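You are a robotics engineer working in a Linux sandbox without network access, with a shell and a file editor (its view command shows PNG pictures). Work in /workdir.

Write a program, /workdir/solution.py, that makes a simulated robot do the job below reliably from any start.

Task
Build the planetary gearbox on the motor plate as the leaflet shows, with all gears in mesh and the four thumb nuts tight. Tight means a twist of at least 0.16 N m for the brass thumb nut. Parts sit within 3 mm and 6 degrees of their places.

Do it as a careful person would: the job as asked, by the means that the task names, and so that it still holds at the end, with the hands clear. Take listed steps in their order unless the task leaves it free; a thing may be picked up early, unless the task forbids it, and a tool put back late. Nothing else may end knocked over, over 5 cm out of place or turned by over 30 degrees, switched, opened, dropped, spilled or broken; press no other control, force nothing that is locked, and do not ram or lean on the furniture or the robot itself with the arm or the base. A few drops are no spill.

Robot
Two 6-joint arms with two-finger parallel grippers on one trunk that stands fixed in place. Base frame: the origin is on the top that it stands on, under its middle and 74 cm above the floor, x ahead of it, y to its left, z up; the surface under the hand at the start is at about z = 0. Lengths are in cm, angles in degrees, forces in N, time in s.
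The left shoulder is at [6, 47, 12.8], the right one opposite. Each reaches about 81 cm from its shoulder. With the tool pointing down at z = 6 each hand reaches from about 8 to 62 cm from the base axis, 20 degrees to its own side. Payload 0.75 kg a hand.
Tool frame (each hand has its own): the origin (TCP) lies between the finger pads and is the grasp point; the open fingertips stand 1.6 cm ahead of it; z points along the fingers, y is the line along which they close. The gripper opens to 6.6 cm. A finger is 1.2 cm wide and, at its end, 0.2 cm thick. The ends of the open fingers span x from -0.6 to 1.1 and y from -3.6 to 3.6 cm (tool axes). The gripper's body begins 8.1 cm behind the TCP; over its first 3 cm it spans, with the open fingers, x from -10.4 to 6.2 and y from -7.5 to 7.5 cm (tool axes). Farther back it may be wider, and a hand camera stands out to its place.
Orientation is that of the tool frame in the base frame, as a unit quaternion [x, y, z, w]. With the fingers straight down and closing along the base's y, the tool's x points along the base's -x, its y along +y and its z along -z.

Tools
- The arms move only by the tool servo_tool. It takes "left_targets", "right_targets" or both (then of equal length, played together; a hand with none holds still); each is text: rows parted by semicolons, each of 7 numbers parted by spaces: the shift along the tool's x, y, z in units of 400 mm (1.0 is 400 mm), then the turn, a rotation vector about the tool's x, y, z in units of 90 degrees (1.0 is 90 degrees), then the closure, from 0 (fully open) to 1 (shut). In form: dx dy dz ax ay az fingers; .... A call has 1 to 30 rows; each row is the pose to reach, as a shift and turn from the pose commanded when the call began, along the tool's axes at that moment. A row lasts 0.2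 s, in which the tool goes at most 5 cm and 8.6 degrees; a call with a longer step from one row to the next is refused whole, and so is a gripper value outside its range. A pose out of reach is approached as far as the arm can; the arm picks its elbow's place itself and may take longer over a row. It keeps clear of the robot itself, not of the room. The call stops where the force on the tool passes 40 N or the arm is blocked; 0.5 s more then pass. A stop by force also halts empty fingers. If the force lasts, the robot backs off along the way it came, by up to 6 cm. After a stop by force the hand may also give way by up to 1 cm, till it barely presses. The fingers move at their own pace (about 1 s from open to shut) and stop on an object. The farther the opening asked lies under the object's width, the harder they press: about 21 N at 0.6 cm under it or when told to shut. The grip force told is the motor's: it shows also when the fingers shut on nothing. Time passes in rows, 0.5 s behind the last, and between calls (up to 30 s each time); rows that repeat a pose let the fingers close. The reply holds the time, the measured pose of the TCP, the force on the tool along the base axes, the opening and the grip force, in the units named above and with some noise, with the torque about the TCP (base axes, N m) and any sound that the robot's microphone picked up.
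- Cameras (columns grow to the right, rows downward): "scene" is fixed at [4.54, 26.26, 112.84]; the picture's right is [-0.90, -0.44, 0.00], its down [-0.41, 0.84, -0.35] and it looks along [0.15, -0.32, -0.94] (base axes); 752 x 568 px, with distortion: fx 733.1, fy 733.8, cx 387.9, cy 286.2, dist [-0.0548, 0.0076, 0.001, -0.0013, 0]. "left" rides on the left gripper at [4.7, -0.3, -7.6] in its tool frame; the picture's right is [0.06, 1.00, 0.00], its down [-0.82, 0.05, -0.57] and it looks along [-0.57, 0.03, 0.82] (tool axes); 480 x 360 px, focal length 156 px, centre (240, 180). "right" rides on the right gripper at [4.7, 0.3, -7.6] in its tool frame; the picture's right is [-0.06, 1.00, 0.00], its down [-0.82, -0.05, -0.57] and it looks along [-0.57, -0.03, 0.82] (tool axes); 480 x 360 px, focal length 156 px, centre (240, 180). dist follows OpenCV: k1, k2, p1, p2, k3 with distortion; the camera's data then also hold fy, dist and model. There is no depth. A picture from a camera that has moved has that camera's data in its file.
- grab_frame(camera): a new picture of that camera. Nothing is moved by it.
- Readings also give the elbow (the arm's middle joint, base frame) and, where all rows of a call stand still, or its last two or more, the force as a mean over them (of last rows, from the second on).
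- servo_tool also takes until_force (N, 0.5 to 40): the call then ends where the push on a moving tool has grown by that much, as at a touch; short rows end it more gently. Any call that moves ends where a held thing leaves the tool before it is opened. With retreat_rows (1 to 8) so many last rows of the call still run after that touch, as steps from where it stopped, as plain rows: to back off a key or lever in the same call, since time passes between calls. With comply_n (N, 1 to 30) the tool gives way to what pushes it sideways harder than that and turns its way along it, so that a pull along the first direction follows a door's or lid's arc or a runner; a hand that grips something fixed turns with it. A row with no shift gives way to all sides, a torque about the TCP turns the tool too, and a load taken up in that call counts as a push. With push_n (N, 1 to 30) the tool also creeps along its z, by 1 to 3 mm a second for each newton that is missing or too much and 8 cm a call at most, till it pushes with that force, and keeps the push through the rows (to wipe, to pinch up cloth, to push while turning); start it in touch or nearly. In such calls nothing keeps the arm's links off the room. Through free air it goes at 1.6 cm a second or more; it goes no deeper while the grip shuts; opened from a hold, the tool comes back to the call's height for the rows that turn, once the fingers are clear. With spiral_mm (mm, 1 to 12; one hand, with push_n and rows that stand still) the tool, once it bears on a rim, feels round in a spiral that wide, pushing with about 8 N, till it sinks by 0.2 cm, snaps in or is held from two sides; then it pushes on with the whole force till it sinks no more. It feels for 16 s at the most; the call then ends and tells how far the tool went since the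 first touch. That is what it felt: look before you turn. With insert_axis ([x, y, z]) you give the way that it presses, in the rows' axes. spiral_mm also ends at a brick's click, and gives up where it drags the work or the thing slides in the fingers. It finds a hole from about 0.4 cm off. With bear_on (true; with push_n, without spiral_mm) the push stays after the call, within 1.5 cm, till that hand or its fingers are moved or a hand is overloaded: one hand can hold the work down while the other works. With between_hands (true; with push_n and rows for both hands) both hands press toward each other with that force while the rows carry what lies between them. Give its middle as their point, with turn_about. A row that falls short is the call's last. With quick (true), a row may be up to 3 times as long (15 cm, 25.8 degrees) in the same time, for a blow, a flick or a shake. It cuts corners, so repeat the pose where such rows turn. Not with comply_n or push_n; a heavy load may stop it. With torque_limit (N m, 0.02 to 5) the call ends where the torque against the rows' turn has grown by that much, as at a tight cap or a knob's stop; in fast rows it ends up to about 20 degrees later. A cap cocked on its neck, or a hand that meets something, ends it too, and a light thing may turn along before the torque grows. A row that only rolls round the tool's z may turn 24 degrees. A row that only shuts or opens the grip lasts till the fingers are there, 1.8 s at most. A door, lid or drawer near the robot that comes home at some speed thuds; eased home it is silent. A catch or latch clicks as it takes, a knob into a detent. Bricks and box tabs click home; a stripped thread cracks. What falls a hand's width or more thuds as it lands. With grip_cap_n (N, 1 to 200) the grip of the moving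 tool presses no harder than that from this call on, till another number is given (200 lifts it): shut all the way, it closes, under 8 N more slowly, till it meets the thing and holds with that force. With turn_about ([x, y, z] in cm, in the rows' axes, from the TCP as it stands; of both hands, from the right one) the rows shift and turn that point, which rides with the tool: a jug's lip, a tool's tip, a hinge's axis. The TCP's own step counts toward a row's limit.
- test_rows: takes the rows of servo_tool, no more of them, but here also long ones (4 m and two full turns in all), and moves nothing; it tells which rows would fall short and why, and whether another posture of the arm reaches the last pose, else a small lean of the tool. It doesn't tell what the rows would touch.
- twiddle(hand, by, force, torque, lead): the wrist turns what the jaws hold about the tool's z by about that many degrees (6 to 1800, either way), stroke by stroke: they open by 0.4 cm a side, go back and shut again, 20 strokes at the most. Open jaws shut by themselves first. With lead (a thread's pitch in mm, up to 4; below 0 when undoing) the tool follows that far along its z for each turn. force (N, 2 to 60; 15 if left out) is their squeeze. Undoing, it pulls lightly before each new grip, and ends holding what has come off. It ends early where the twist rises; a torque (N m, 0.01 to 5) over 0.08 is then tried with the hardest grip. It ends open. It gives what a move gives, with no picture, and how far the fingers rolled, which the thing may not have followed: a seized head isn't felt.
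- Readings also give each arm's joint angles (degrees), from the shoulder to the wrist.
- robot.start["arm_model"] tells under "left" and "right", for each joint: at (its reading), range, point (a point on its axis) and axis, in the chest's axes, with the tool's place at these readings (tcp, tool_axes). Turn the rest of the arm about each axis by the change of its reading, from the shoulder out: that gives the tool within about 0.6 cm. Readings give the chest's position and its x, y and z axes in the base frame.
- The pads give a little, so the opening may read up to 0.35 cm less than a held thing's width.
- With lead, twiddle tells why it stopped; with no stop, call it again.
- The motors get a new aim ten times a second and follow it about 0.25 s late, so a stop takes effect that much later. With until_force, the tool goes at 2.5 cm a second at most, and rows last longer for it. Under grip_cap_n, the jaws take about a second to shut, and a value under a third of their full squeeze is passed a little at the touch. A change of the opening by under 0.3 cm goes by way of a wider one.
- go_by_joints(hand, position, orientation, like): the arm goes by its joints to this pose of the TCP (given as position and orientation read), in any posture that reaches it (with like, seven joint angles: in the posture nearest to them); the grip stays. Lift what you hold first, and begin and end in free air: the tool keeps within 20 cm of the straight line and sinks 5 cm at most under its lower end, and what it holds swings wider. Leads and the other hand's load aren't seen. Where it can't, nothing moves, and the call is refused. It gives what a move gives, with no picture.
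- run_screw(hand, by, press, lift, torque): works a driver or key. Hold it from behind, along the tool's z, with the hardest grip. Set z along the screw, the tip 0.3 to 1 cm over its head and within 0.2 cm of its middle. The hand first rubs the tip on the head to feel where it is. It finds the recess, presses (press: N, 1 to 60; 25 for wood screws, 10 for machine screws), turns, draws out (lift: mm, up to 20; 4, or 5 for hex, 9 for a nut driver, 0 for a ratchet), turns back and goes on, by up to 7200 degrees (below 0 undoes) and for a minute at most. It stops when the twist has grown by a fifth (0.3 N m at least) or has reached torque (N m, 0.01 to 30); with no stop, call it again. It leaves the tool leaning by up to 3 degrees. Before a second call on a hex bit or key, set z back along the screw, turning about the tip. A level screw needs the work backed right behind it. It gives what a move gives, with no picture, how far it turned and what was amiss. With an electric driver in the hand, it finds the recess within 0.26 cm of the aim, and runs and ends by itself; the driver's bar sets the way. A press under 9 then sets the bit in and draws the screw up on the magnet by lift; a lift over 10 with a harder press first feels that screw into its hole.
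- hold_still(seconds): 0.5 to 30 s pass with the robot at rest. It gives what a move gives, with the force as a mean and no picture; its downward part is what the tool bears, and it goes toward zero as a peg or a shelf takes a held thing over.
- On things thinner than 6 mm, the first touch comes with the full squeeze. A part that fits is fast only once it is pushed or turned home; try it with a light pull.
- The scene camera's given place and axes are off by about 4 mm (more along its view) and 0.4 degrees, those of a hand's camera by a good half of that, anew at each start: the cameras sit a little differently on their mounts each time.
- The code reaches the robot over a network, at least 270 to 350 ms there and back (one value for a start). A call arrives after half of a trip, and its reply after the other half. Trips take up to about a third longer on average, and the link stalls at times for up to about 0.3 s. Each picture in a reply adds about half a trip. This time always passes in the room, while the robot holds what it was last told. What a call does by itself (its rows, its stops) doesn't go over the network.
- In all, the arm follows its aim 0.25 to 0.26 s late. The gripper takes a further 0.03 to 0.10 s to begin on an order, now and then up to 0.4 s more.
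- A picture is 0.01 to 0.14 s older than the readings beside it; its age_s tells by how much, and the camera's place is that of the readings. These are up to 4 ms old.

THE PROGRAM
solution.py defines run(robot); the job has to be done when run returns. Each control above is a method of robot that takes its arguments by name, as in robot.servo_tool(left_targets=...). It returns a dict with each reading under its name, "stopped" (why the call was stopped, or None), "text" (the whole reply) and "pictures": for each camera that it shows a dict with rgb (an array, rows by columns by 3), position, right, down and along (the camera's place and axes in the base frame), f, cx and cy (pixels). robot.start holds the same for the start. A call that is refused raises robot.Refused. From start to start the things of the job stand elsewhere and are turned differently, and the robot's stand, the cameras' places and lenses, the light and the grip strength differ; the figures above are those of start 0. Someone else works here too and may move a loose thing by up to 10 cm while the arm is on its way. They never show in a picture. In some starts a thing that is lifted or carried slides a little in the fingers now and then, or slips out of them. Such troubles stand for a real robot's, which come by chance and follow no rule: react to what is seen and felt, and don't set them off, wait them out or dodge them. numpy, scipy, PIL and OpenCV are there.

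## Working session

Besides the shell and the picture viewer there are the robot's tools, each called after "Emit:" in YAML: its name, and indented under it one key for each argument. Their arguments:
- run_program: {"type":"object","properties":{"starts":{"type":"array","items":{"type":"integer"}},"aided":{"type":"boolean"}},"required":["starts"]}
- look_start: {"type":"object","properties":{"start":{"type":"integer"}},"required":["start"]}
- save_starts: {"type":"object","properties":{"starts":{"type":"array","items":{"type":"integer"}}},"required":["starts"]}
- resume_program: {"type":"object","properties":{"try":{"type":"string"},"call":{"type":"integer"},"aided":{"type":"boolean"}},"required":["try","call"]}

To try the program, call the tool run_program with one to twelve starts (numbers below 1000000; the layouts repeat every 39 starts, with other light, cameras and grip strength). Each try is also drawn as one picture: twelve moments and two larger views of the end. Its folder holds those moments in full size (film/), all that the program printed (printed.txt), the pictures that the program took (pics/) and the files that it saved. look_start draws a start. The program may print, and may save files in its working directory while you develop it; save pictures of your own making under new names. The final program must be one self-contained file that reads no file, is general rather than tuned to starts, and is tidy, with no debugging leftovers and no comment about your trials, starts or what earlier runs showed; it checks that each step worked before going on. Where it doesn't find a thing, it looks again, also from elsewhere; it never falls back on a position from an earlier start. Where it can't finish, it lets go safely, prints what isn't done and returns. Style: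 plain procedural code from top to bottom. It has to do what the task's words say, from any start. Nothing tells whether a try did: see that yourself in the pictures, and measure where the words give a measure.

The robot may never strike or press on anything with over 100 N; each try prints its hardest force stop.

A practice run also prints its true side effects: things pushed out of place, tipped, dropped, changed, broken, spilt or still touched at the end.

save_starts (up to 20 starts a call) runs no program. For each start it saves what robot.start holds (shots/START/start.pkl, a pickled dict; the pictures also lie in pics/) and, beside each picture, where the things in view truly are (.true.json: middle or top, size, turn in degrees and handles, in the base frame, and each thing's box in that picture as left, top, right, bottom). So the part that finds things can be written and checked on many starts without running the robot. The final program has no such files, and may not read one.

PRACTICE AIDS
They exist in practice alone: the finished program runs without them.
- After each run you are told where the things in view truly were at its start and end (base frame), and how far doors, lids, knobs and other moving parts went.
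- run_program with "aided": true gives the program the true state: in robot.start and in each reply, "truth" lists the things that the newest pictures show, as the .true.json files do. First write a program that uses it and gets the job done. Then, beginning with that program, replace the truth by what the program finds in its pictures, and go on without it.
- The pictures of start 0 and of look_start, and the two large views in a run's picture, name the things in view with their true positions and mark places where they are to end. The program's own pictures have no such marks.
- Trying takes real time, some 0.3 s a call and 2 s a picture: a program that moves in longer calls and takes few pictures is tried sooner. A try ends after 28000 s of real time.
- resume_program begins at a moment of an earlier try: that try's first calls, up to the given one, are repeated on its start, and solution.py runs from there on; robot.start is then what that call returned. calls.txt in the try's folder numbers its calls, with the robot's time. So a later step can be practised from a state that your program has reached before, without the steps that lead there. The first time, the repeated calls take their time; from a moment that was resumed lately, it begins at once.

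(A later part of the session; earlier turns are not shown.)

```bash
cd /workdir; cat src/h_job.py
```

```text
# ---------------------------------------------------------------- taking parts up and putting them down

def carry_to(hand, frame, far=False):
    """Brings the held part to a pose; False if it is no longer held, or if a long way is blocked."""
    goal = within_reach(hand, frame @ invert(ARM[hand]['held']['grip']))
    if far:
        return travel(hand, goal) and holds(hand)
    glide(hand, goal)
    return holds(hand)


def away_from_foot(hand):
    """A step that takes the tool out from the arm's foot, if it is close to it."""
    heading, distance = stance(hand, tool_now(hand))[:2]
    return polar(np.clip(FOOT_RADIUS + 4.5 - distance, 0, 1.5), heading)


def rise(hand, height):
    """Raises the fingertips to this height."""
    tool = tool_now(hand)
    glide(hand, within_reach(hand, shifted(tool, UP * max(height + TIP - tool[2, 3], 0) + away_from_foot(hand))), 1.5)


def let_go(hand, height):
    """Opens the fingers a little, easing the tips off the part if they catch on it, and raises them."""
    arm = ARM[hand]
    opening = max(arm['width'], PARTS[arm['held']['kind']]['grip'][2]) + 0.8
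    set_opening(hand, opening)
    for _ in range(3):
        if arm['width'] < opening - 0.25:
            say('   CAUGHT', arm['width'])
            set_opening(hand, 0)
            glide(hand, shifted(tool_now(hand), UP * 0.2))
            set_opening(hand, opening)
    arm['held'] = None
    rise(hand, height)


def take_hold(hand, move, frame):
    """Shuts the fingers on a part that has this pose; False if they don't hold it."""
    set_opening(hand, 0)
    grip = invert(tool_now(hand)) @ frame
    grip[1, 3] = invert(move['hold'])[1, 3]
    ARM[hand]['held'] = {'kind': move['part']['kind'], 'grip': grip, 'taken': grip, 'tilt': move.get('tilt', 0),
                         'widths': move.get('widths', width_of(move['part']) + np.array([-0.45, 0.35]))}
    return holds(hand)


def study_held(hand):
    """Looks how the part sits in the fingers, and turns a gear's frame so that its x points at a tooth."""
    view, held = look(hand), ARM[hand]['held']
    fit_held(hand, view)
    if held['kind'] in ('planet', 'ring'):
        turn = pose(rot_z(tooth_turn(view, view['tool'] @ held['grip'], held['kind'])), 0)
        held.update(grip=held['grip'] @ turn, taken=held['taken'] @ turn)


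def locate(view, part, place, close):
    """Where a picture shows a listed part that is near this place, or None. Notes it if the part has fallen over."""
    kind, tilt = part['kind'], part['tilt'] or None
    fallen = kind in LOOKS and not tilt and fallen_pose(view, kind, place * [1, 1, close, 1])
    if fallen:
        say('   FALLEN', fallen[0] / DEG, fallen[1])
        part.update(tilt=fallen[0], place=fallen[1][:3] * [1, 1, 0], turn=fallen[1][3], tried=[], doubts=0)
        return None
    turns = np.arange(0, 90, 4) if kind == 'brace' else [0, -15, 15] if tilt else [0]
    spread = 0.08 if tilt else 0.2 if close else 0.25 if view['name'] in JOB['placers'] else 0.6
    fit = fit_part(view, kind, best_match(view, kind, place, 0.5 if close else 1.5, np.array(turns) * DEG, tilt),
                   place * [1, 1, not tilt, 1], [1, 1, spread], tilt=tilt)
    say('   locate', fit['x'][:3], round(fit['x'][3] / DEG, 1), round(fit['share'], 2), int(fit['seen'].sum()), len(fit['seen']), 'by', fit['x'][:3] - place[:3])
    least = 0.4 if close else 0.62 if kind == 'spacer' else 0.56 - 0.04 * min(part['doubts'], 2)
    if fit['share'] > least and fit['seen'].mean() > 0.3:
        return fit['x']
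    part.update(tilt=0, evidence=0, weight=0, arms=0, doubts=part['doubts'] + (not tilt))
    JOB['lost'].append(kind)
    return None


def straddle(hand, move, place):
    """Brings the open fingers round a part; gives its pose, or None if it isn't seen between them."""
    part = move['part']
    frame = resting(part['kind'], place, part['tilt'])
    for _ in range(3):
        if not glide(hand, frame @ move['hold']) and away_from_foot(hand).any():
            glide(hand, shifted(frame @ move['hold'], away_from_foot(hand)))
            glide(hand, frame @ move['hold'], 0.3)
        place = locate(look(hand), part, place, True)
        if place is None:
            return None
        frame = resting(part['kind'], place, part['tilt'])
        miss = abs((invert(tool_now(hand)) @ frame @ move['hold'])[:3, 3])
        if (miss < [0.2, 0.3, 0.22]).all():
            break
    say('   miss', miss)
    return frame if (miss < 0.65).all() else None


def pick(hand, move):
    """Takes a part from the table; False if it isn't there as listed or isn't held."""
    part = move['part']
    kind, listed = part['kind'], np.r_[part['place'], move['turn']]
    part['tried'].append(move['key'])
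    want_opening(hand, width_of(part) + OPEN_BY)
    if not travel(hand, within_reach(hand, resting(kind, listed, part['tilt']) @ move['hold'] @ pose(np.eye(3), -UP * HOVER))):
        return False
    view = look(hand)
    place = locate(view, part, listed, False)
    note_parts(view)
    if place is None:
        say('   NOT THERE')
        return False
    part['place'] = place[:3] * [1, 1, 0]
    if np.linalg.norm(part['place'] - listed[:3]) > 1.2:
        return False
    frame = straddle(hand, move, place)
    if frame is None:
        say('   NOT THERE close')
        rise(hand, HOVER + 1)
        note_parts(look(hand))
        return False
    if take_hold(hand, move, frame):
        glide(hand, shifted(tool_now(hand), UP * 2.5 + away_from_foot(hand)))
    if not holds(hand):
        say('   NOT HELD', ARM[hand]['width'])
        let_go(hand, HOVER + 1)
        return False
    JOB['parts'] = [other for other in JOB['parts'] if other is not part]
    if not part['tilt']:
        study_held(hand)
    return True


def put_down(hand, spots=(), relays=0):
    """Sets the held part on the first of these spots, or else the nearest bare one, that suits its grip; lists it there."""
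    held = ARM[hand]['held']
    kind = held['kind']
    for spot in [*spots, *free_spots(kind, [hand], tool_now(hand)[:3, 3])]:
        frames = [resting(kind, np.r_[spot, turn], held['tilt']) for turn in TURNS]
        tools = [frame @ invert(held['grip']) for frame in frames]
        costs = crowding(kind, spot, tools, ARM[hand]['width']) + [strain(hand, tool) for tool in tools]
        frame = frames[costs.argmin()]
        say('   put', spot, round(costs.min(), 1))
        if holds(hand) and costs.min() < 8 and carry_to(hand, shifted(frame, UP * HOVER), True):
            if carry_to(hand, shifted(frame, UP * 0.6)):
                carry_to(hand, shifted(frame, -UP * 0.3))
            place = apply(tool_now(hand) @ held['grip'], UP * PARTS[kind]['height'] / 2)
            let_go(hand, HOVER + 1)
            JOB['parts'].append(dict(loose_part(kind, place, 20, 1e-3, np.exp(4j * TURNS[costs.argmin()])), relays=relays))
        if not holds(hand):
            return


# ---------------------------------------------------------------- fitting parts on the plate

CLEAR_OF_PINS = PLATE_TOP + PIN_TOP + 1
THREAD_PITCH, STROKE_END = 0.125, 160 * DEG
SNUG, TIGHT = 0.13, 0.16  # N m


def see_plate(hand):
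    """Takes a picture, and notes the plate's pose as this arm now finds it."""
    view, held = look(hand), ARM[hand]['held']
    bare = dict(view, image=view['image'].copy())
    bare['image'][cv2.dilate(np.uint8(mask_of(view, 'ring') > 0), np.ones((5, 5))) > 0] = np.nan
    if held and held['kind'] != 'ring':
        rim = np.concatenate([circle(radius + 0.2, z, 16)[:, :3] for radius, z in PARTS[held['kind']]['profile']])
        cover(bare, camera_mount(hand), apply(held['grip'], rim))
    fit = fit_plate(bare, invert(plate_frame()) @ view['camera'], (7, 4, 2, 2), np.r_[[0.5 * DEG] * 3, [0.25] * 3])
    say('   plate', fit['x'] * [57, 57, 57, 1, 1, 1], fit['sides'], round(fit['share'], 2), int(fit['seen'].sum()))
    ARM[hand]['plate'] = view['camera'] @ invert(fit['camera'])
    return dict(view, camera=fit['camera'])


def meshing_turn(kind, index, turn, phase):
    """The turn near this one at which a gear's teeth fall between those already there, plus a share of a tooth."""
    toward = (index + 0.5) * np.pi / 2
    if kind == 'planet':
        wanted = toward + np.pi - (np.pi - (toward - JOB['sun turn']) * 12) / 18
    elif kind == 'ring':
        wanted = toward + (toward - JOB['sun turn']) * 12 / 48
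    else:
        return turn
    pitch = 2 * np.pi / PARTS[kind]['teeth']
    return turn + wrap(wanted - turn, pitch) + phase * pitch


def over_seat(hand, move, height):
    """The pose of a part that stands over its seat, this high above the plate."""
    kind, index = move['part']['kind'], move['index']
    turn = meshing_turn(kind, index, move['end turn'] - JOB['plate'][2], move.get('phase', 0))
    return ARM[hand]['plate'] @ standing(np.r_[seat_of(kind, index)[:2], height, turn])


def held_place(hand, move):
    """The held part's foot: how far it is off its seat's axis along the plate's x and y, and how high above the plate."""
    foot = (invert(ARM[hand]['plate']) @ tool_now(hand) @ ARM[hand]['held']['grip'])[:3, 3]
    return foot - seat_of(move['part']['kind'], move['index']) * [1, 1, 0]


def stir_down(hand, move, height, stir, lead=0):
    """Stirs the held part down to a height, aiming beside its seat by lead; True if it gets there."""
    held = ARM[hand]['held']
    wiggle = {'planet': 2.5, 'ring': 1, 'brace': 1}.get(held['kind'], 0) * DEG
    work_in(hand, held['grip'][:3, 3], over_seat(hand, move, height)[:3, 3] + lead, stir, wiggle)
    say('   worked', held_place(hand, move), round(height, 2), force(hand))
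    return held_place(hand, move)[2] < height + 0.2


def enter(hand, move):
    """Works the held part onto its pin, or its teeth between the others; False if it won't go or is lost."""
    kind, lead = move['part']['kind'], np.zeros(3)
    entry = PARTS[kind]['entry']
    for attempt, move['phase'] in enumerate((0, 0, 0.25, -0.25, 0.5, 0)):
        if not carry_to(hand, over_seat(hand, move, entry + 1)):
            return False
        fit_held(hand, see_plate(hand))
        say('   above', held_place(hand, move), tru(kind, over_seat(hand, move, 0)))
        sunk = stir_down(hand, move, entry - 0.5, 0.25 + 0.04 * attempt, lead)
        if kind == 'nut':
            sunk = np.hypot(*held_place(hand, move)[:2]) < 0.22
        elif sunk and entry == PIN_TOP:
            stir_down(hand, move, entry - 1.2, 0.15)
            sunk = held_place(hand, move)[2] < entry - 0.8
        if sunk:
            return holds(hand)
        lead = np.clip(lead - 0.6 * held_place(hand, move), -0.3, 0.3) * [1, 1, 0]
    return False


def rock_down(hand, move):
    """Lowers the ring while turning it to and fro by more than a tooth, so that every planet finds a gap."""
    shares, grip = np.linspace(0, 1, 41)[1:], ARM[hand]['held']['grip']
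    frames = [over_seat(hand, move, max(0.8 - 1.4 * share, -0.1)) @ pose(rot_z(10 * DEG * np.sin(4 * np.pi * share)), 0) for share in shares]
    follow(hand, [joints_for(hand, frame @ invert(grip)) for frame in frames])


def press_home(hand, move):
    """Lowers a part that has gone in to its seat, stirring where it sticks; True if the arm feels it there."""
    seat = PARTS[move['part']['kind']]['seat']
    if move['part']['kind'] == 'ring':
        rock_down(hand, move)
    carry_to(hand, over_seat(hand, move, seat - 0.2))
    for stir in (0.15, 0.25, 0):
        if not holds(hand):
            break
        see_plate(hand)
        x, y, height = held_place(hand, move)
        say('   down', held_place(hand, move), force(hand), tru(move['part']['kind'], over_seat(hand, move, 0)))
        if height < seat + 0.25 and np.hypot(x, y) < 0.5:
            return True
        if stir:
            stir_down(hand, move, seat - 0.3, stir)
    return False


def tighten(hand):
    """Twists the held nut on in small steps until it resists well; gives the twist that was read twice."""
    twists = [0, 0]
    for _ in range(9):
        if twists[-2] < TIGHT + 0.09 and not roll(hand, ARM[hand]['q'][5] + 6 * DEG, 3 * DEG):
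            twists = sorted(twists + [ARM[hand]['twist']])
    say('   twists', np.array(twists[2:]))
    return twists[-2]


def screw_down(hand, move):
    """Runs the nut down stroke by stroke. True when it has come the whole way and, gripped anew, is found tight."""
    arm, nut = ARM[hand], PARTS['nut']
    trim, snug = np.zeros(6), False
    for _ in range(20):
        start = arm['q'][5]
        if snug and tighten(hand) > TIGHT + 0.05:
            return move['turns'] > 4.5
        snug = not snug and 'torque' in (roll(hand, STROKE_END, 12 * DEG, torque_limit=SNUG) or '')
        move['turns'] = move.get('turns', 0) + (arm['q'][5] - start) / (2 * np.pi)
        say('   stroke', round(move['turns'], 2), snug, held_place(hand, move), arm['width'], 'tz %.2f' % arm['twist'])
        height = max(PIN_TOP - move['turns'] * THREAD_PITCH, nut['seat'])
        aim = joints_for(hand, over_seat(hand, move, height + nut['grip'][0] + TIP) @ pose(facing(0), 0))
        want_opening(hand, nut['grip'][2] + 0.85)
        rest_at(hand, aim + trim)
        roll(hand, 0 if snug else -STROKE_END, 23 * DEG)
        trim += 0.3 * (aim - arm['q'])
        want_opening(hand, 0)
        rest_at(hand, aim + trim)
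        if not holds(hand):
            break
    return False


def seat_gap(hand, move):
    """Looks at a part that has been let go; gives how far it stands over its seat, or None if the picture doesn't tell."""
    kind, view = move['part']['kind'], see_plate(hand)
    if kind in ('sun', 'planet'):
        JOB['sun turn'] = tooth_turn(view, pose(np.eye(3), seat_of('sun', 0)), 'sun')
    place = np.r_[seat_of(kind, move['index']), 45 * DEG]
    fit = fit_part(view, kind, place, place, [0.05, 0.05, 0.5], (5, 3, 2, 1.5))
    say('   seated', fit['x'][:3] - place[:3], round(fit['share'], 2), tru(kind, over_seat(hand, move, 0)))
    return fit['x'][2] - place[2] if fit['share'] > (0.72 if kind == 'ring' else 0.55) and kind != 'spacer' else None


def fit_on(hand, move):
    """Fits the held part and checks it; takes it again where it doesn't sit. False if it is lost or still in the hand."""
    arm, kind = ARM[hand], move['part']['kind']
    arm['plate'] = plate_frame()
    if not carry_to(hand, over_seat(hand, move, PIN_TOP + 2), True):
        return False
    fit_held(hand, see_plate(hand))
    if PARTS[kind]['entry'] < PIN_TOP:
        carry_to(hand, over_seat(hand, move, PIN_TOP + 1))
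    for attempt in range(1 if kind == 'ring' else 3):
        entered = holds(hand) and enter(hand, move)
        if holds(hand) and not entered:
            return False
        felt = entered and (screw_down if kind == 'nut' else press_home)(hand, move)
        height = held_place(hand, move)[2] if holds(hand) else PARTS[kind]['seat'] + 0.4 * (kind == 'nut')
        let_go(hand, CLEAR_OF_PINS)
        gap = seat_gap(hand, move)
        if gap is None and felt and (kind in ('planet', 'spacer', 'nut') or attempt == 2):
            return True
        if gap is not None and (gap < 0.65 if felt else gap < 0.45 and kind != 'nut'):
            return True
        say('   RETRY', kind, felt, gap, height)
        know_command(hand)
        frame = over_seat(hand, move, height if gap is None else PARTS[kind]['seat'] + gap)
        glide(hand, frame @ move['hold'])
        if not take_hold(hand, move, frame):
            return False
        study_held(hand)
    return False


# ---------------------------------------------------------------- the job

def count_built(kind):
    return sum(done == kind for done, index in JOB['built'])


def missing(kind):
    """How many parts of a kind are neither on the plate nor listed without doubt."""
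    return PARTS[kind]['count'] - count_built(kind) - sum(part['evidence'] > 0.25 and not part['doubts'] for part in candidates(kind))


def look_round(kind, near):
    """Looks for a part from over the place where it was."""
    hand = min(HANDS, key=lambda one: np.hypot(*(near - ARM[one]['shoulder'])[:2]) - 12 * (one == JOB['busy']))
    heading, distance = stance(hand, pose(facing(0), near))[:2]
    for yaw in (0, 100, -100):
        if missing(kind) > 0:
            take_turn(hand)
            want_opening(hand, FULL_OPENING)
            travel(hand, within_reach(hand, stance_pose(hand, [heading, max(distance, 19), 25, yaw * DEG, 5 * DEG])))
            note_parts(look(hand))
            say('   look round', yaw, missing(kind))


def look_everywhere():
    JOB['surveys'] += 1
    for view in survey((0, 50, -50)[JOB['surveys'] % 3]):
        note_parts(dict(view, camera=shifted(view['camera'], JOB['scene shift'] * (view['name'] == 'scene'))))


def empty_hand(hand, spots=(), relays=0):
    """Sets down what the hand still holds, and looks for it if it has slipped out."""
    if holds(hand):
        say('ASIDE' if not len(spots) else '   relay')
        put_down(hand, spots, relays)
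    if ARM[hand]['held'] and not holds(hand):
        kind, place = ARM[hand]['held']['kind'], tool_now(hand)[:3, 3]
        say('LOST', kind, place, ARM[hand]['width'])
        JOB['lost'].append(kind)
        JOB['plate searches'] = 3 * (np.hypot(*(place - JOB['plate'])[:2]) < 18)
        let_go(hand, CLEAR_OF_PINS)
        look_round(kind, place)
        say('   ', [(t['centre'], t['tilt']) for t in JOB['robot'].truth if t['name'] == NAMES[kind]])


def take_off_plate(kind):
    """Looks over the gearbox from all round for a part that has fallen onto it, and sets it on the table; False if none is seen."""
    hand, views = min(JOB['placers'], key=lambda one: np.hypot(*(JOB['plate'] - ARM[one]['shoulder'])[:2])), []
    take_turn(hand)
    want_opening(hand, FULL_OPENING)
    for yaw in (140, 70, 0, -70, -140):
        tool = plate_viewpoint(hand, 0, 16, yaw, 0)
        travel(hand, within_reach(hand, shifted(tool, 4 * tool[:3, 0] * [1, 1, 0])))
        views.append(see_plate(hand))
    score, middle, tilt, turn = stray_pose(views, kind)
    lie = about_middle(kind, middle, tilt, turn)
    cost, hold, opening = stray_grasp(hand, kind, plate_frame() @ lie)
    say('STRAY', kind, round(score, 2), middle, round(tilt / DEG), round(cost, 1), round(opening, 1), [(np.round(t['centre'] - plate_frame()[:3, 3], 1), t['tilt']) for t in JOB['robot'].truth if t['name'] == NAMES[kind] and t['centre'][2] > 5])
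    if score < LOOKS[kind]['stray'] or cost > 8:
        return False
    clear = lie @ hold @ pose(np.eye(3), -UP * (PIN_TOP + 1.5 - middle[2]))
    want_opening(hand, opening)
    if travel(hand, within_reach(hand, plate_frame() @ clear)):
        for _ in range(2):
            see_plate(hand)
            glide(hand, ARM[hand]['plate'] @ lie @ hold, 0.7)
        say('   miss', (invert(tool_now(hand)) @ ARM[hand]['plate'] @ lie @ hold)[:3, 3], force(hand))
        if not take_hold(hand, {'part': loose_part(kind, middle, 0, 0, 0), 'hold': hold, 'tilt': tilt, 'widths': (0.9, 6)}, ARM[hand]['plate'] @ lie):
            set_opening(hand, opening)
            ARM[hand]['held'] = None
        say('   width', ARM[hand]['width'], holds(hand))
        glide(hand, within_reach(hand, ARM[hand]['plate'] @ clear), 0.7)
        empty_hand(hand)
    return True


def make_move(move):
    """Takes a part onto the plate or to another spot, and looks for it if it isn't there."""
    part, hand = move['part'], move['key'][0]
    say('MOVE', part['kind'], part['place'][:2], hand, move['key'][1], move.get('index', move.get('spots')), round(move['cost'], 1), round(part['tilt'] / DEG), tru(part['kind'], pose(np.eye(3), part['place'])))
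    take_turn(hand)
    if not pick(hand, move):
        look_round(part['kind'], part['place'])
    elif 'index' in move and fit_on(hand, move):
        JOB['built'].append((part['kind'], move['index']))
    else:
        empty_hand(hand, move.get('spots', ()), part['relays'] + bool(move.get('spots')))


def fit_all(kind):
    """Gets all parts of a kind onto the plate; False if that can't be done."""
    JOB['surveys'] = JOB['plate searches'] = 0
    for _ in range(5 * PARTS[kind]['count'] + 12):
        if count_built(kind) == PARTS[kind]['count'] or any(holds(hand) for hand in HANDS):
            break
        move = choose_move(kind)
        if JOB['plate searches'] and missing(kind) > 0 and kind in LOOKS:
            JOB['plate searches'] -= 1
            if not take_off_plate(kind):
                JOB['plate searches'] = 0
        elif move and move['part']['doubts'] <= JOB['surveys']:
            make_move(move)
        elif JOB['surveys'] < 3:
            say('SURVEY')
            look_everywhere()
            JOB['plate searches'] = int(kind in JOB['lost'])
        else:
            break
    return count_built(kind) == PARTS[kind]['count']


def run(robot):
    set_up(robot)
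    try:
        if not get_ready():
            print('The motor plate was not found.')
        else:
            for kind in PARTS:
                if not fit_all(kind):
                    break
    except robot.Refused as refusal:
        print('The robot refused a call:', refusal)
    for hand in HANDS:
        if holds(hand):
            put_down(hand)
    take_turn(None)
    left = ['%d %s' % (part['count'] - count_built(kind), kind) for kind, part in PARTS.items() if count_built(kind) < part['count']]
    print('Not fitted: ' + ', '.join(left) if left else 'The gearbox is built and its four nuts are tight.')
```

```bash
cd /workdir; cat exp/e2.py | tail -80; cat src/z_dev.py; cat src/devlib.py; cat mk.sh final.sh; cat tools/sm.sh
```

```text
import fcntl
def ticket():
    with open('/tmp/ticket', 'a+') as f:
        fcntl.flock(f, fcntl.LOCK_EX); f.seek(0); n = len(f.read()); f.write('x'); return n
_fit_on = fit_on
DROPS = {}
def fit_on(hand, move):
    kind, rng = move['part']['kind'], DEV['rng']
    if DROPS.get(kind, 0) <= 0 or (count_built(kind) < 3 and kind != 'sun' and rng.random() < 0.3):
        return _fit_on(hand, move)
    DROPS[kind] -= 1
    ARM[hand]['plate'] = plate_frame()
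    frame = over_seat(hand, move, PIN_TOP + rng.uniform(0.7, 2.0))
    frame = shifted(frame, polar(rng.uniform(0.5, 2.5), rng.uniform(0, 7))) @ twist(np.r_[rng.normal(0, 7 * DEG, 2), 0, 0, 0, 0])
    if carry_to(hand, frame, True):
        set_opening(hand, PARTS[kind]['grip'][2] + 1.5)
        ARM[hand]['held']['widths'] = (9, 9)
    say('TEST DROP', kind)
    return False
def main(robot):
    n = ticket(); DEV['rng'] = np.random.default_rng(n + 200)
    DROPS.update([{'sun': 2, 'bearing': 2, 'planet': 2}, {'spacer': 3, 'nut': 1}, {'nut': 3}][n % 3])
    last = list(DROPS)[-1]
    say('TARGET', DROPS)
    set_up(robot); get_ready()
    for kind in PARTS:
        ok = fit_all(kind)
        say('KIND', kind, ok)
        if kind == last or any(holds(h) for h in HANDS) or (not ok and kind == 'sun'): break
    take_turn(None)

import pickle, traceback, time, os
LOG = []
OUT = open('trace.txt', 'a')
np.set_printoptions(precision=2, suppress=True, linewidth=220)
NAMES = {'sun': 'sun gear', 'planet': 'planet gear', 'spacer': 'pin spacer', 'bearing': 'planet bearing', 'ring': 'ring gear', 'brace': 'cross brace', 'nut': 'brass thumb nut'}
DEV = {'first': 0}
def say(*a): print('%4d' % (len(LOG) - 1 + DEV['first']), *a, file=OUT, flush=True)
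class Spy:
    def __init__(s, robot): s.r = robot; s.start = robot.start; s.Refused = robot.Refused; s.truth = robot.start.get('truth') or []; s.last = robot.start; LOG.append(('start', {}, robot.start))
    def __getattr__(s, name):
        def f(**k):
            r = getattr(s.r, name)(**k)
            e = dict(r)
            if r.get('pictures'): e['pictures'] = {c: dict(p, rgb=cv2.imencode('.png', p['rgb'])[1]) for c, p in r['pictures'].items()}
            LOG.append((name, k, e, {h: {n: (v.copy() if hasattr(v, 'copy') else v) for n, v in ARM[h].items()} for h in HANDS}, JOB.get('plate')))
            if r.get('truth'): s.truth = r['truth']
            if 'clock' in r: s.last = r
            odd = {a: b for a, b in r.items() if not a.startswith(('left_', 'right_', 'chest', 'text', 'truth', 'pictures', 'clock', 'left joints', 'right joints', 'stopped', 'taken', 'stops so'))}
            if (r['stopped'] and 'torque grew' not in r['stopped']) or odd: say('!!', name, r['stopped'], odd)
            return r
        return f
def tru(kind, frame):
    T = [t for t in JOB['robot'].truth if t['name'] == NAMES[kind]]
    if not T: return ''
    t = min(T, key=lambda t: np.hypot(*(np.array(t['centre'][:2]) - frame[:2, 3])))
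    return 'TRUE %s yaw %s tilt %s z %s' % (t['centre'][:2], t['yaw'], t['tilt'], t['foot_top_z'][0])
def force(h): return JOB['robot'].last[h + '_wrist_force']
def checkpoint():
    job = {k: v for k, v in JOB.items() if k not in ('robot', 'room')}
    if not DEV.get('room'): DEV['room'] = 1; np.savez_compressed('room.npz', room=JOB['room'].clip(-30, 30).astype(np.float16))
    pickle.dump((ARM, job), open('state_%d.pkl' % (len(LOG) - 1 + DEV['first']), 'wb'))
_choose = choose_move
def choose_move(kind):
    checkpoint(); say('t', JOB['robot'].last.get('clock')); return _choose(kind)
def restore(robot, run, call):
    arm, job = pickle.load(open('/workdir/runs/%s/state_%d.pkl' % (run, call), 'rb'))
    JOB.update(job, robot=robot, room=np.load('/workdir/runs/%s/room.npz' % run)['room'].astype(np.float32)); DEV['first'] = call
    for h in HANDS: ARM[h].update(arm[h])
    for p in JOB['parts']: p.setdefault('tried', []); p.setdefault('relays', 0); p.setdefault('tilt', 0)
    JOB.setdefault('lost', [])
_run = run
def run(robot):
    try: main(Spy(robot))
    except Exception: say(traceback.format_exc()); print("crashed")
    finally: pickle.dump(LOG, open('log.pkl', 'wb'))
import numpy as np, time, pickle, cv2
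from scipy.spatial.transform import Rotation as Rot
LOG=[]
CMD={}
G={}
class W: pass
w=W()
def init(robot):
    w.robot=robot; w.last=dict(robot.start)
    s=robot.start
    for h in('left','right'):
        CMD[h]=[np.array(s[h+'_position'],float),Rot.from_quat(s[h+'_orientation'])]
        G[h]=0 if s[h+'_grip_width']>6 else 1
    LOG.append(('start',{},s))
def call(name,**k):
    r=getattr(w.robot,name)(**k)
    LOG.append((name,k,r)); w.last.update(r)
    return r
def save(): pickle.dump(LOG,open('log.pkl','wb'))
def ori(yaw=0,tilt=0):
    return Rot.from_euler('z',yaw,degrees=True)*Rot.from_euler('y',-tilt,degrees=True)*Rot.from_quat([0,1,0,0])
def pos(h): return np.array(w.last[h+'_position'])
def rot(h): return Rot.from_quat(w.last[h+'_orientation'])
def sync(h): CMD[h]=[pos(h),rot(h)]
def extra(r,h):
    return {k:v for k,v in r.items() if not k.startswith(('left_','right_','chest','text','truth','pictures','clock','left joints','right joints','stopped'))}
OUT=open('trace.txt','w')
def say(*a): print(*a,file=OUT,flush=True)
def show(h,r,tag=''):
    say('%3d'%(len(LOG)-1),tag,h,'t',r['clock'],'cmd',CMD[h][0].round(2),'err',(pos(h)-CMD[h][0]).round(2),np.degrees((rot(h)*CMD[h][1].inv()).as_rotvec()).round(1),'F',r[h+'_wrist_force'],'T',r[h+'_wrist_torque'],'w',r[h+'_grip_width'],r[h+'_grasp_force'],r['stopped'],extra(r,h))
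def move(h,p=None,R=None,g=None,step=3,hold=0,n=None,**k):
    p0,R0=CMD[h]
    p=p0 if p is None else np.array(p,float); R=R0 if R is None else R
    if g is not None: G[h]=g
    d=R0.inv().apply(p-p0); rv=(R0.inv()*R).as_rotvec()
    if n is None: n=int(max(1,np.ceil(np.linalg.norm(d)/step),np.ceil(np.degrees(np.linalg.norm(rv))/8)))
    rows=[list(d*min(i,n)/n/40)+list(np.degrees(rv)*min(i,n)/n/90)+[G[h]] for i in range(1,n+hold+1)]
    r=call('servo_tool',**{h+'_targets':';'.join(' '.join('%.6f'%v for v in x) for x in rows)},**k)
    CMD[h]=[p,R]
    show(h,r)
    if r['stopped'] or any('out of reach' in k for k in r): sync(h)
    return r
def grab(c):
    r=call('grab_frame',camera=c); return r['pictures'][c]
#!/bin/bash
cd /workdir; cat src/[a-y]_*.py "$@" src/z_dev.py > solution.py; python -m py_compile solution.py
#!/bin/bash
cd /workdir; cat src/[a-h]_*.py | grep -vE '^\s*say\(' > solution.py; python -m py_compile solution.py && wc -l solution.py
#!/bin/bash
# short summary of a batch
for d in /workdir/runs/$1_*; do echo "== $(basename $d) $(grep -c seated $d/trace.txt) seated, $(grep ' t ' $d/trace.txt | tail -1) $(tail -1 $d/printed.txt | cut -c1-80)"; grep -E "LOST|NOT |SURVEY|Error|!! |RETRY|ASIDE|CAUGHT|SLID" $d/trace.txt | sed 's/servo_tool//; s/the commanded pose is now the measured one//' | cut -c1-${2:-130} | head -${3:-7}; done
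```

```bash
cd /workdir; for s in 19 28 20 21; do echo "=== $s"; grep -nE 'TARGET|TEST DROP|LOST|STRAY|  width|KIND|FALLEN|SURVEY|NOT |!!' runs/042_start$s/trace.txt | cut -c1-220; done
```

```text
=== 19
1:   0 TARGET {'nut': 3}
32:  90 KIND sun True
135: 200 KIND bearing True
219: 293 KIND planet True
236: 314 KIND ring True
301: 375 !! servo_tool stopped in row 9 (right hand): the held thing left the tool; the commanded pose is now the measured one {}
302: 375 LOST spacer [ 31.79 -18.85  12.95] 0.0
329: 400    NOT THERE
387: 460 KIND spacer True
405: 478 KIND brace True
418: 491 TEST DROP nut
419: 491 LOST nut [33.25  5.11 14.65] 3.86
432: 511 STRAY nut 0.36 [-5.15  0.5   1.85] 0 0.6 3.2 []
436: 518    width 3.2 False
445: 530 STRAY nut 0.35 [-5.2  0.4  1.7] 0 1.0 3.2 []
449: 537    width 3.2 False
458: 549 STRAY nut 0.34 [-5.25  0.4   1.85] 0 0.7 3.2 []
462: 556    width 3.2 False
471: 567 TEST DROP nut
472: 567 LOST nut [33.37  7.66 15.54] 3.86
485: 587 STRAY nut 0.34 [0.15 5.05 2.1 ] 132 0.4 3.3 []
489: 593    width 1.68 True
500: 610 STRAY nut 0.34 [-4.95 -0.35  1.9 ] 60 2.2 3.5 []
504: 617    width 2.5 True
507: 619 !! servo_tool stopped in row 6 (left hand): the held thing left the tool; the commanded pose is now the measured one {'heard': 'thud'}
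508: 619 LOST nut [24.68  7.59 13.01] 0.0
521: 640 STRAY nut 0.25 [2.95 0.2  4.8 ] 30 1.4 3.3 []
532: 651 !! servo_tool stopped in row 12 (left hand): the held thing left the tool; the commanded pose is now the measured one {'heard': 'thud'}
533: 651 TEST DROP nut
534: 651 LOST nut [24.52 17.27 14.83] 0.0
540: 658    FALLEN 90.0 [33.43 20.41 -0.01  0.86]
541: 658    NOT THERE
602: 778    FALLEN 180.0 [19.4   7.09  0.05  0.  ]
603: 778    NOT THERE
616: 799    FALLEN 90.0 [14.73 -8.81 -0.1   4.48]
617: 799    NOT THERE
621: 802    FALLEN 90.0 [29.01 25.5  -0.12  2.58]
622: 802    NOT THERE
672: 893    NOT HELD 0.0
698: 947 KIND nut True
=== 28
1:   0 TARGET {'nut': 3}
18:  72    NOT THERE
38:  92 KIND sun True
115: 164 KIND bearing True
191: 245 KIND planet True
208: 267 KIND ring True
291: 345 KIND spacer True
309: 364 KIND brace True
317: 373    NOT HELD 0.0
326: 386 TEST DROP nut
327: 386 LOST nut [30.33 -2.6  15.53] 3.86
340: 408 STRAY nut 0.34 [-5.1  0.7  2.3] 132 1.8 3.4 []
344: 415    width 1.72 True
350: 423    FALLEN 90.0 [ 17.43 -12.36  -0.12   2.82]
351: 423    NOT THERE
362: 435 TEST DROP nut
363: 435 LOST nut [30.92 -1.41 14.71] 3.89
394: 492 !! servo_tool None {'left hand out of reach, approached as far as the arm can': "row 13 (row 13: the arm would meet the robot's body; short by 1.2 cm and 0.0 degrees)"}
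395: 494 !! servo_tool None {'left hand out of reach, approached as far as the arm can': "row 10 (row 10: the arm would meet the robot's body; short by 1.0 cm and 0.0 degrees)"}
403: 505 !! servo_tool None {'right hand out of reach, approached as far as the arm can': "row 4 (row 4: the arm can't take that pose from this posture; short by 0.6 cm and 1.0 degrees)"}
437: 570 TEST DROP nut
438: 570 LOST nut [35.08 -2.91 15.  ] 3.89
451: 590 STRAY nut 0.37 [-0.3   4.95  2.15] 42 4.8 3.5 []
455: 597    width 1.42 True
461: 605    FALLEN 180.0 [ 18.15 -12.45  -0.06   0.  ]
462: 605    NOT THERE
473: 622    FALLEN 57.0 [15.79  8.3  -0.07  1.58]
474: 622    NOT THERE
485: 638    FALLEN 90.0 [20.6  21.76 -0.02  3.76]
486: 638    NOT THERE
539: 730 LOST nut [18.05  2.94  6.5 ] 0.0
545: 738    FALLEN 57.0 [19.33  3.87 -0.17  0.34]
546: 738    NOT THERE
579: 803 KIND nut True
=== 20
1:   0 TARGET {'spacer': 3, 'nut': 1}
32:  90 KIND sun True
109: 162 KIND bearing True
182: 236 KIND planet True
199: 258 KIND ring True
208: 268 TEST DROP spacer
209: 268 LOST spacer [26.25 -3.56 15.85] 2.79
238: 297 TEST DROP spacer
239: 297 LOST spacer [29.82 -3.18 16.31] 2.75
252: 317 STRAY spacer 0.44 [-5.   -1.05  2.6 ] 60 -0.0 2.5 [(array([-5.2, -0.5,  1.3]), 72), (array([-0.7, -5.8,  1.2]), 63), (array([-3. , -3.1,  2.7]), 0)]
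256: 325    width 2.52 False
265: 336 STRAY spacer 0.44 [-5.   -1.1   2.55] 60 0.1 2.5 [(array([-5.2, -0.5,  1.3]), 72), (array([-0.7, -5.8,  1.2]), 63), (array([-3. , -3.1,  2.7]), 0)]
269: 344    width 2.52 False
278: 355 STRAY spacer 0.44 [-5.   -1.1   2.55] 60 0.1 2.5 [(array([-5.2, -0.5,  1.3]), 71), (array([-0.7, -5.8,  1.2]), 64), (array([-3. , -3.1,  2.6]), 0)]
282: 363    width 2.52 False
306: 386    NOT THERE
311: 393 SURVEY
320: 447 STRAY spacer 0.45 [-5.   -1.1   2.65] 60 -0.0 2.5 [(array([-5.2, -0.5,  1.3]), 71), (array([-0.7, -5.8,  1.2]), 64), (array([-3. , -3.1,  2.6]), 0), (array([ 2.2, -3.2,  2.7]), 0)]
324: 455    width 2.52 False
329: 459    NOT THERE
337: 469    NOT THERE
342: 476 SURVEY
351: 530 STRAY spacer 0.4 [-5.6  -0.6   2.05] 72 3.1 3.1 [(array([-5.2, -0.5,  1.3]), 72), (array([-0.7, -5.8,  1.2]), 64), (array([-3. , -3.1,  2.7]), 0), (array([ 2.2, -3.2,  2.7]), 0)]
355: 537    width 3.06 False
360: 541    NOT THERE
368: 552    NOT THERE
373: 560 SURVEY
382: 614 STRAY spacer 0.42 [-5.1  -0.    1.75] 120 1.1 2.7 [(array([-5.4, -0.6,  0.8]), 90), (array([-0.4, -5.6,  0.7]), 90), (array([-3. , -3.2,  2.7]), 0), (array([ 2.2, -3.2,  2.7]), 0)]
386: 621    width 2.69 False
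391: 625    NOT THERE
399: 635    NOT THERE
404: 642 KIND spacer False
444: 685 KIND brace True
455: 696 TEST DROP nut
456: 696 LOST nut [26.62  4.05 14.83] 3.84
469: 716 STRAY nut 0.37 [-3.5   4.95  3.2 ] 162 -0.3 3.3 [(array([-4. ,  4.4,  3.2]), 155)]
473: 723    width 2.35 True
479: 731    FALLEN 180.0 [14.93 12.27  0.03  0.  ]
480: 731    NOT THERE
492: 746    FALLEN 90.0 [14.96 11.44 -0.13  4.17]
493: 746    NOT THERE
622: 994 KIND nut True
=== 21
1:   0 TARGET {'sun': 2, 'bearing': 2, 'planet': 2}
25:  86 TEST DROP sun
26:  86 LOST sun [33.98 11.23 16.49] 3.39
39: 106 STRAY sun 0.69 [1.8  0.65 1.85] 12 -0.5 4.9 [(array([2.4, 0.3, 1.8]), 3)]
43: 112    width 2.48 True
54: 127 TEST DROP sun
55: 127 LOST sun [35.24  8.91 15.5 ] 3.39
68: 147 STRAY sun 0.61 [ 3.9  -1.35  1.8 ] 12 -0.4 4.8 [(array([ 4.5, -1.5,  1.8]), 3)]
72: 153    width 1.68 True
93: 177 KIND sun True
102: 186 TEST DROP bearing
103: 186 LOST bearing [32.74 13.7  14.86] 3.67
116: 206 STRAY bearing 0.48 [0.95 2.5  0.7 ] 180 2.3 3.0 [(array([1.3, 2.3, 0.7]), 180)]
120: 213    width 2.03 True
131: 228 TEST DROP bearing
132: 228 LOST bearing [29.88 11.97 14.62] 3.74
145: 248 STRAY bearing 0.5 [-4.2  -0.65  0.65] 0 -0.1 3.0 [(array([-3.9, -0.8,  0.7]), 180)]
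149: 254    width 2.06 True
228: 333 KIND bearing True
255: 363 TEST DROP planet
256: 363 LOST planet [27.87 12.78 15.32] 4.48
267: 377 TEST DROP planet
268: 377 LOST planet [31.61  7.78 16.08] 4.51
281: 399 STRAY planet 0.41 [-2.  -2.4  5.2] 60 -0.5 5.8 [(array([-1.6, -2.7,  5.1]), 61), (array([ 2.9, -2.9,  1.3]), 0)]
285: 406    width 4.79 True
292: 414    NOT THERE
304: 432 STRAY planet 0.25 [ 2.9  -1.35  3.25] -12 -0.6 5.8 [(array([ 2.9, -2.9,  1.3]), 0)]
345: 474    NOT THERE
350: 481 SURVEY
359: 535 STRAY planet 0.33 [-3.8  -3.05  1.5 ] 48 0.0 5.8 [(array([-2.3,  2.6,  1.3]), 0), (array([ 2.9, -2.9,  1.3]), 0), (array([-2.4, -2.7,  1.3]), 0)]
363: 542    width 4.09 True
388: 570 KIND planet True
```

```bash
cd /workdir; for s in 23 24 25 26 27; do echo "=== $s"; grep -nE 'TARGET|TEST DROP|LOST|STRAY|  width|KIND|FALLEN|SURVEY|NOT |!!|ASIDE|RETRY' runs/042_start$s/trace.txt | sed 's/the commanded pose is now the measured one//' | cut -c1-200 | head -50; done
```

```text
=== 23
1:   0 TARGET {'sun': 2, 'bearing': 2, 'planet': 2}
26:  83 TEST DROP sun
27:  83 LOST sun [36.09 20.48 15.92] 3.4
40: 103 STRAY sun 0.71 [ 3.2  -0.45  1.8 ] 0 -0.6 4.2 [(array([ 3.1, -0.6,  1.8]), 3)]
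44: 109    width 1.68 True
45: 110 ASIDE
55: 124 TEST DROP sun
56: 124 LOST sun [32.28 21.23 15.95] 3.4
69: 144 STRAY sun 0.73 [-4.85  0.45  1.7 ] 0 -0.6 4.2 [(array([-5. ,  0.3,  1.8]), 0)]
73: 150    width 1.76 True
74: 151 ASIDE
94: 174 KIND sun True
103: 183 TEST DROP bearing
104: 183 LOST bearing [31.36 22.97 14.17] 3.72
133: 212 TEST DROP bearing
134: 212 LOST bearing [32.32 18.05 14.62] 3.68
165: 241    FALLEN 90.0 [ 23.43 -25.51   0.06   4.9 ]
166: 241    NOT THERE
172: 246    NOT HELD 2.88
176: 250    NOT THERE
188: 268 STRAY bearing 0.39 [-2.7   2.45  1.1 ] 120 0.6 3.2 [(array([-0.5, -3.3,  1.2]), 90), (array([-2.8,  2.6,  0.8]), 0), (array([ 2.6, -2.8,  0.8]), 0)]
213: 291 SURVEY
218: 336    NOT THERE
230: 354 STRAY bearing 0.39 [-2.6  2.9  1.3] 102 0.4 3.0 [(array([-0.5, -3.3,  1.2]), 90), (array([-2.8,  2.6,  0.8]), 0), (array([ 2.6, -2.8,  0.8]), 0), (array([2.5, 2.6, 0.8]), 0)]
235: 356    NOT THERE
240: 363 SURVEY
249: 417 STRAY bearing 0.38 [-2.6   2.45  1.1 ] 120 -0.0 3.0 [(array([-0.5, -3.3,  1.2]), 90), (array([-2.8,  2.6,  0.8]), 0), (array([ 2.6, -2.8,  0.8]), 0), (array([2.5, 2.6, 0.8]), 0)]
253: 421    FALLEN 90.0 [ 22.77 -25.95   0.05   4.54]
254: 421    NOT THERE
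260: 426    NOT HELD 2.88
264: 430    NOT THERE
269: 437 SURVEY
273: 483    FALLEN 90.0 [ 23.72 -25.02  -0.02   1.41]
274: 483    NOT THERE
278: 485    NOT THERE
290: 503 STRAY bearing 0.36 [ 2.6 -2.5  1.1] 60 -0.1 3.2 [(array([-0.5, -3.3,  1.2]), 90), (array([-2.8,  2.6,  0.8]), 0), (array([ 2.6, -2.8,  0.8]), 0), (array([2.5, 2.6, 0.8]), 0)]
292: 503 KIND bearing False
301: 513 TEST DROP planet
302: 513 LOST planet [37.23 16.32 15.5 ] 4.48
312: 519    NOT THERE
339: 546 TEST DROP planet
340: 546 LOST planet [32.35 21.93 15.91] 4.48
352: 559 !! servo_tool stopped in row 5 (left hand): the force on the tool passed its limit at 44 N (the readings are from after the stop);  {}
365: 567 !! servo_tool stopped in row 12 (left hand): the force on the tool passed its limit at 40 N (the readings are from after the stop);  {}
370: 570 !! servo_tool stopped in row 9 (left hand): the force on the tool passed its limit at 42 N (the readings are from after the stop);  {}
375: 573 !! servo_tool stopped in row 10 (left hand): the force on the tool passed its limit at 44 N (the readings are from after the stop);  {}
380: 576 !! servo_tool stopped in row 10 (left hand): the force on the tool passed its limit at 44 N (the readings are from after the stop);  {}
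382: 576 ASIDE
399: 597 !! servo_tool stopped in row 12 (left hand): the force on the tool passed its limit at 40 N (the readings are from after the stop);  {}
405: 600 !! servo_tool stopped in row 10 (left hand): the force on the tool passed its limit at 44 N (the readings are from after the stop);  {}
=== 24
1:   0 TARGET {'sun': 2, 'bearing': 2, 'planet': 2}
22:  83 TEST DROP sun
23:  83 LOST sun [34.3   1.12 15.85] 3.4
36: 103 STRAY sun 0.24 [ 5.4  -1.95  5.4 ] 60 -0.3 4.6 []
38: 103 SURVEY
47: 157 STRAY sun 0.23 [ 4.75 -1.85  5.4 ] 132 0.0 5.2 []
49: 157 SURVEY
58: 211 STRAY sun 0.23 [ 4.7 -0.8  6.7] 120 -0.3 4.6 []
60: 211 SURVEY
69: 265 STRAY sun 0.24 [ 6.8 -2.2  3.1] 150 -0.3 4.9 []
71: 265 KIND sun False
=== 25
1:   0 TARGET {'nut': 3}
44: 103 KIND sun True
121: 175 KIND bearing True
148: 201 !! servo_tool stopped in row 9 (right hand): the held thing left the tool;  {}
149: 201 LOST planet [ 39.18 -13.61  16.3 ] 0.0
193: 247    NOT THERE
205: 266 STRAY planet 0.32 [-2.9 -1.8  2.5] 18 -0.0 5.8 [(array([-2.6,  2.4,  1.3]), 0), (array([-2.6, -2.9,  1.3]), 0), (array([2.7, 2.4, 1.3]), 0)]
209: 273    width 2.75 True
210: 274 ASIDE
230: 297 KIND planet True
247: 320 KIND ring True
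324: 393 KIND spacer True
343: 414 KIND brace True
352: 423 TEST DROP nut
353: 423 LOST nut [31.39 -0.14 15.09] 3.88
366: 445 STRAY nut 0.38 [-0.1   4.8   1.95] 120 1.9 3.5 []
370: 452    width 2.45 True
371: 453 ASIDE
376: 460    FALLEN 90.0 [ 18.22 -12.19  -0.02   5.97]
377: 460    NOT THERE
388: 472 TEST DROP nut
389: 472 LOST nut [31.36 -1.01 14.27] 3.83
402: 494 STRAY nut 0.35 [-0.15  4.5   1.35] 90 9.0 3.2 []
411: 504 TEST DROP nut
412: 504 LOST nut [30.94  2.06 15.81] 3.88
425: 526 STRAY nut 0.34 [-0.1  4.6  1.3] 90 8.9 3.2 []
456: 585 ASIDE
484: 643 SURVEY
493: 699 STRAY nut 0.31 [-1.05  5.3   1.5 ] 102 5.9 3.5 [(array([0. , 4.3, 1.3]), 90), (array([-2.6, -2.9,  5.8]), 0), (array([-2.7,  2.4,  5.8]), 0)]
497: 707    width 3.47 False
502: 711    NOT THERE
510: 720    NOT THERE
515: 727 SURVEY
524: 781 STRAY nut 0.31 [-0.45  5.4   2.25] 132 1.7 3.5 [(array([0. , 4.6, 1.2]), 90), (array([-2.6, -2.9,  5.8]), 0), (array([-2.7,  2.4,  5.8]), 0)]
528: 789    width 3.5 False
540: 803    NOT THERE
545: 810 SURVEY
554: 864 STRAY nut 0.29 [0.4  4.9  1.35] 30 7.4 3.5 [(array([0. , 4.6, 1.2]), 90), (array([-2.6, -2.9,  5.8]), 0), (array([-2.7,  2.4,  5.8]), 0)]
558: 872    width 3.33 False
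563: 877    NOT THERE
568: 884 KIND nut False
=== 26
1:   0 TARGET {'spacer': 3, 'nut': 1}
36:  93 KIND sun True
115: 168 KIND bearing True
138: 188    NOT THERE
179: 226    NOT THERE
184: 233 SURVEY
189: 279    NOT THERE
201: 298 STRAY planet 0.3 [-3.8  -2.65  1.6 ] 48 1.2 5.7 [(array([2.5, 2.9, 1.3]), 0), (array([-2.9, -2.4,  1.3]), 0), (array([-2.8,  2.9,  1.3]), 0)]
205: 304 !! servo_tool stopped in row 3 (right hand): the held thing left the tool;  {}
206: 305    width 5.66 False
211: 310    NOT THERE
249: 348 KIND planet True
267: 372 KIND ring True
276: 381 TEST DROP spacer
277: 381 LOST spacer [31.08 -6.09 16.06] 2.77
325: 428 TEST DROP spacer
326: 428 LOST spacer [ 32.46 -11.83  16.  ] 2.75
339: 448 STRAY spacer 0.44 [ 0.3  -4.4   1.45] 108 3.1 2.9 [(array([ 0.1, -4.3,  1.5]), 115), (array([ 2.4, -2.3,  2.7]), 0), (array([-0.5,  5.1,  1.5]), 136), (array([-2.8,  2.9,  2.7]), 0)]
343: 455    width 1.14 True
344: 456 ASIDE
349: 463    FALLEN 90.0 [ 36.49 -26.86  -0.07   3.63]
350: 463    NOT THERE
357: 472 ASIDE
382: 498    NOT THERE
394: 517 STRAY spacer 0.43 [-0.15  4.5   0.75] 150 14.2 2.3 [(array([-2.8, -2.4,  2.7]), 0), (array([ 2.5, -2.3,  2.7]), 0), (array([-0.4,  5. ,  1.5]), 137), (array([-2.8,  2.9,  2.7]), 0)]
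396: 517 SURVEY
405: 572 STRAY spacer 0.38 [-0.5  4.3  2.1] 150 1.6 3.5 [(array([-2.8, -2.4,  2.7]), 0), (array([ 2.5, -2.3,  2.7]), 0), (array([-0.4,  5. ,  1.5]), 137), (array([-2.8,  2.9,  2.7]), 0)]
410: 575    NOT THERE
418: 584    NOT THERE
426: 594    NOT THERE
431: 601 SURVEY
440: 656 STRAY spacer 0.39 [0.1 4.2 0.9] 150 15.9 3.3 [(array([-2.8, -2.4,  2.7]), 0), (array([ 2.5, -2.3,  2.7]), 0), (array([-0.4,  5. ,  1.5]), 137), (array([-2.8,  2.9,  2.7]), 0)]
445: 659    NOT THERE
453: 669    NOT THERE
458: 676 SURVEY
467: 731 STRAY spacer 0.4 [0.1 4.2 0.7] 138 18.3 3.7 [(array([-2.8, -2.4,  2.7]), 0), (array([ 2.5, -2.3,  2.7]), 0), (array([-0.4,  5. ,  1.5]), 137), (array([-2.8,  2.9,  2.7]), 0)]
472: 734    NOT THERE
480: 744    NOT THERE
485: 751 KIND spacer False
511: 786 KIND brace True
567: 882 TEST DROP nut
568: 882 LOST nut [37.54 -6.86 14.21] 3.82
650:1035    NOT THERE
655:1039    FALLEN 180.0 [42.24 49.66 -0.04 -0.  ]
656:1039    NOT THERE
664:1050 ASIDE
669:1058    FALLEN 90.0 [39.03 42.16 -0.08  0.78]
670:1058    NOT THERE
678:1068 ASIDE
683:1075    FALLEN 57.0 [41.73 36.28 -0.18  0.79]
=== 27
1:   0 TARGET {'spacer': 3, 'nut': 1}
32:  88 KIND sun True
37:  90    NOT THERE
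116: 175 KIND bearing True
199: 261 KIND planet True
216: 282 KIND ring True
244: 310 TEST DROP spacer
245: 310 LOST spacer [37.89  0.56 16.17] 2.81
277: 344 TEST DROP spacer
278: 344 LOST spacer [30.15  5.63 16.6 ] 2.81
284: 349    NOT THERE
296: 367 STRAY spacer 0.54 [-4.2  -0.15  1.05] 48 8.4 3.7 [(array([-4.7,  0.1,  1.3]), 130), (array([-3. , -2.4,  2.7]), 0), (array([ 2.4, -2.4,  2.7]), 0)]
300: 372    FALLEN 90.0 [44.79 -1.9  -0.15  1.7 ]
301: 372    NOT THERE
307: 379 ASIDE
336: 411    NOT THERE
341: 418 SURVEY
350: 472 STRAY spacer 0.49 [-4.6 -0.1  1.7] 48 1.2 2.3 [(array([-4.7,  0.1,  1.3]), 131), (array([-3. , -2.4,  2.7]), 0), (array([ 2.4, -2.4,  2.7]), 0), (array([-2.9,  2.9,  2.7]), 0)]
354: 478    width 1.14 True
355: 479 ASIDE
360: 486    FALLEN 90.0 [20.78 13.18 -0.19  1.71]
361: 486    NOT THERE
368: 495 ASIDE
380: 512 TEST DROP spacer
381: 512 LOST spacer [36.39  6.73 15.39] 2.77
394: 532 STRAY spacer 0.35 [ 4.5 -0.1  1.3] 60 7.7 2.2 [(array([4.6, 0.8, 1.2]), 58), (array([-3. , -2.4,  2.7]), 0), (array([ 2.4, -2.4,  2.7]), 0), (array([-2.9,  2.9,  2.7]), 0)]
399: 535    NOT THERE
407: 545    NOT THERE
412: 552 SURVEY
421: 606 STRAY spacer 0.36 [4.95 0.05 2.  ] 48 -0.1 2.6 [(array([4.6, 0.8, 1.2]), 58), (array([-3. , -2.4,  2.7]), 0), (array([ 2.4, -2.4,  2.7]), 0), (array([-2.9,  2.9,  2.7]), 0)]
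426: 609    NOT THERE
434: 619    NOT THERE
439: 626 SURVEY
448: 680 STRAY spacer 0.34 [ 5.   -0.    1.95] 132 0.1 2.6 [(array([4.6, 0.8, 1.2]), 58), (array([-3. , -2.4,  2.7]), 0), (array([ 2.4, -2.4,  2.7]), 0), (array([-2.9,  2.9,  2.7]), 0)]
453: 683    NOT THERE
461: 693    NOT THERE
466: 701 KIND spacer False
484: 720 KIND brace True
493: 729 TEST DROP nut
494: 729 LOST nut [30.12  6.74 14.23] 3.84
507: 749 STRAY nut 0.39 [-5.35  0.2   2.1 ] 132 1.3 3.5 [(array([-5. ,  0.3,  1.2]), 81)]
511: 756    width 2.47 True
512: 757 ASIDE
544: 820    FALLEN 90.0 [18.2  11.16 -0.2   1.64]
545: 820    NOT THERE
601: 933 ASIDE
611: 947 !! servo_tool stopped in row 9 (left hand): the held thing left the tool;  {}
612: 947 LOST nut [23.89  9.11 16.65] 0.0
613: 948 !! servo_tool None {'heard': 'thud, thud'}
626: 968 STRAY nut 0.27 [2.7  0.2  4.85] 102 7.2 3.5 [(array([ 2.4, -2.4,  5.8]), 0), (array([-3. ,  2.9,  5.8]), 0), (array([-3. , -2.4,  5.8]), 0)]
```

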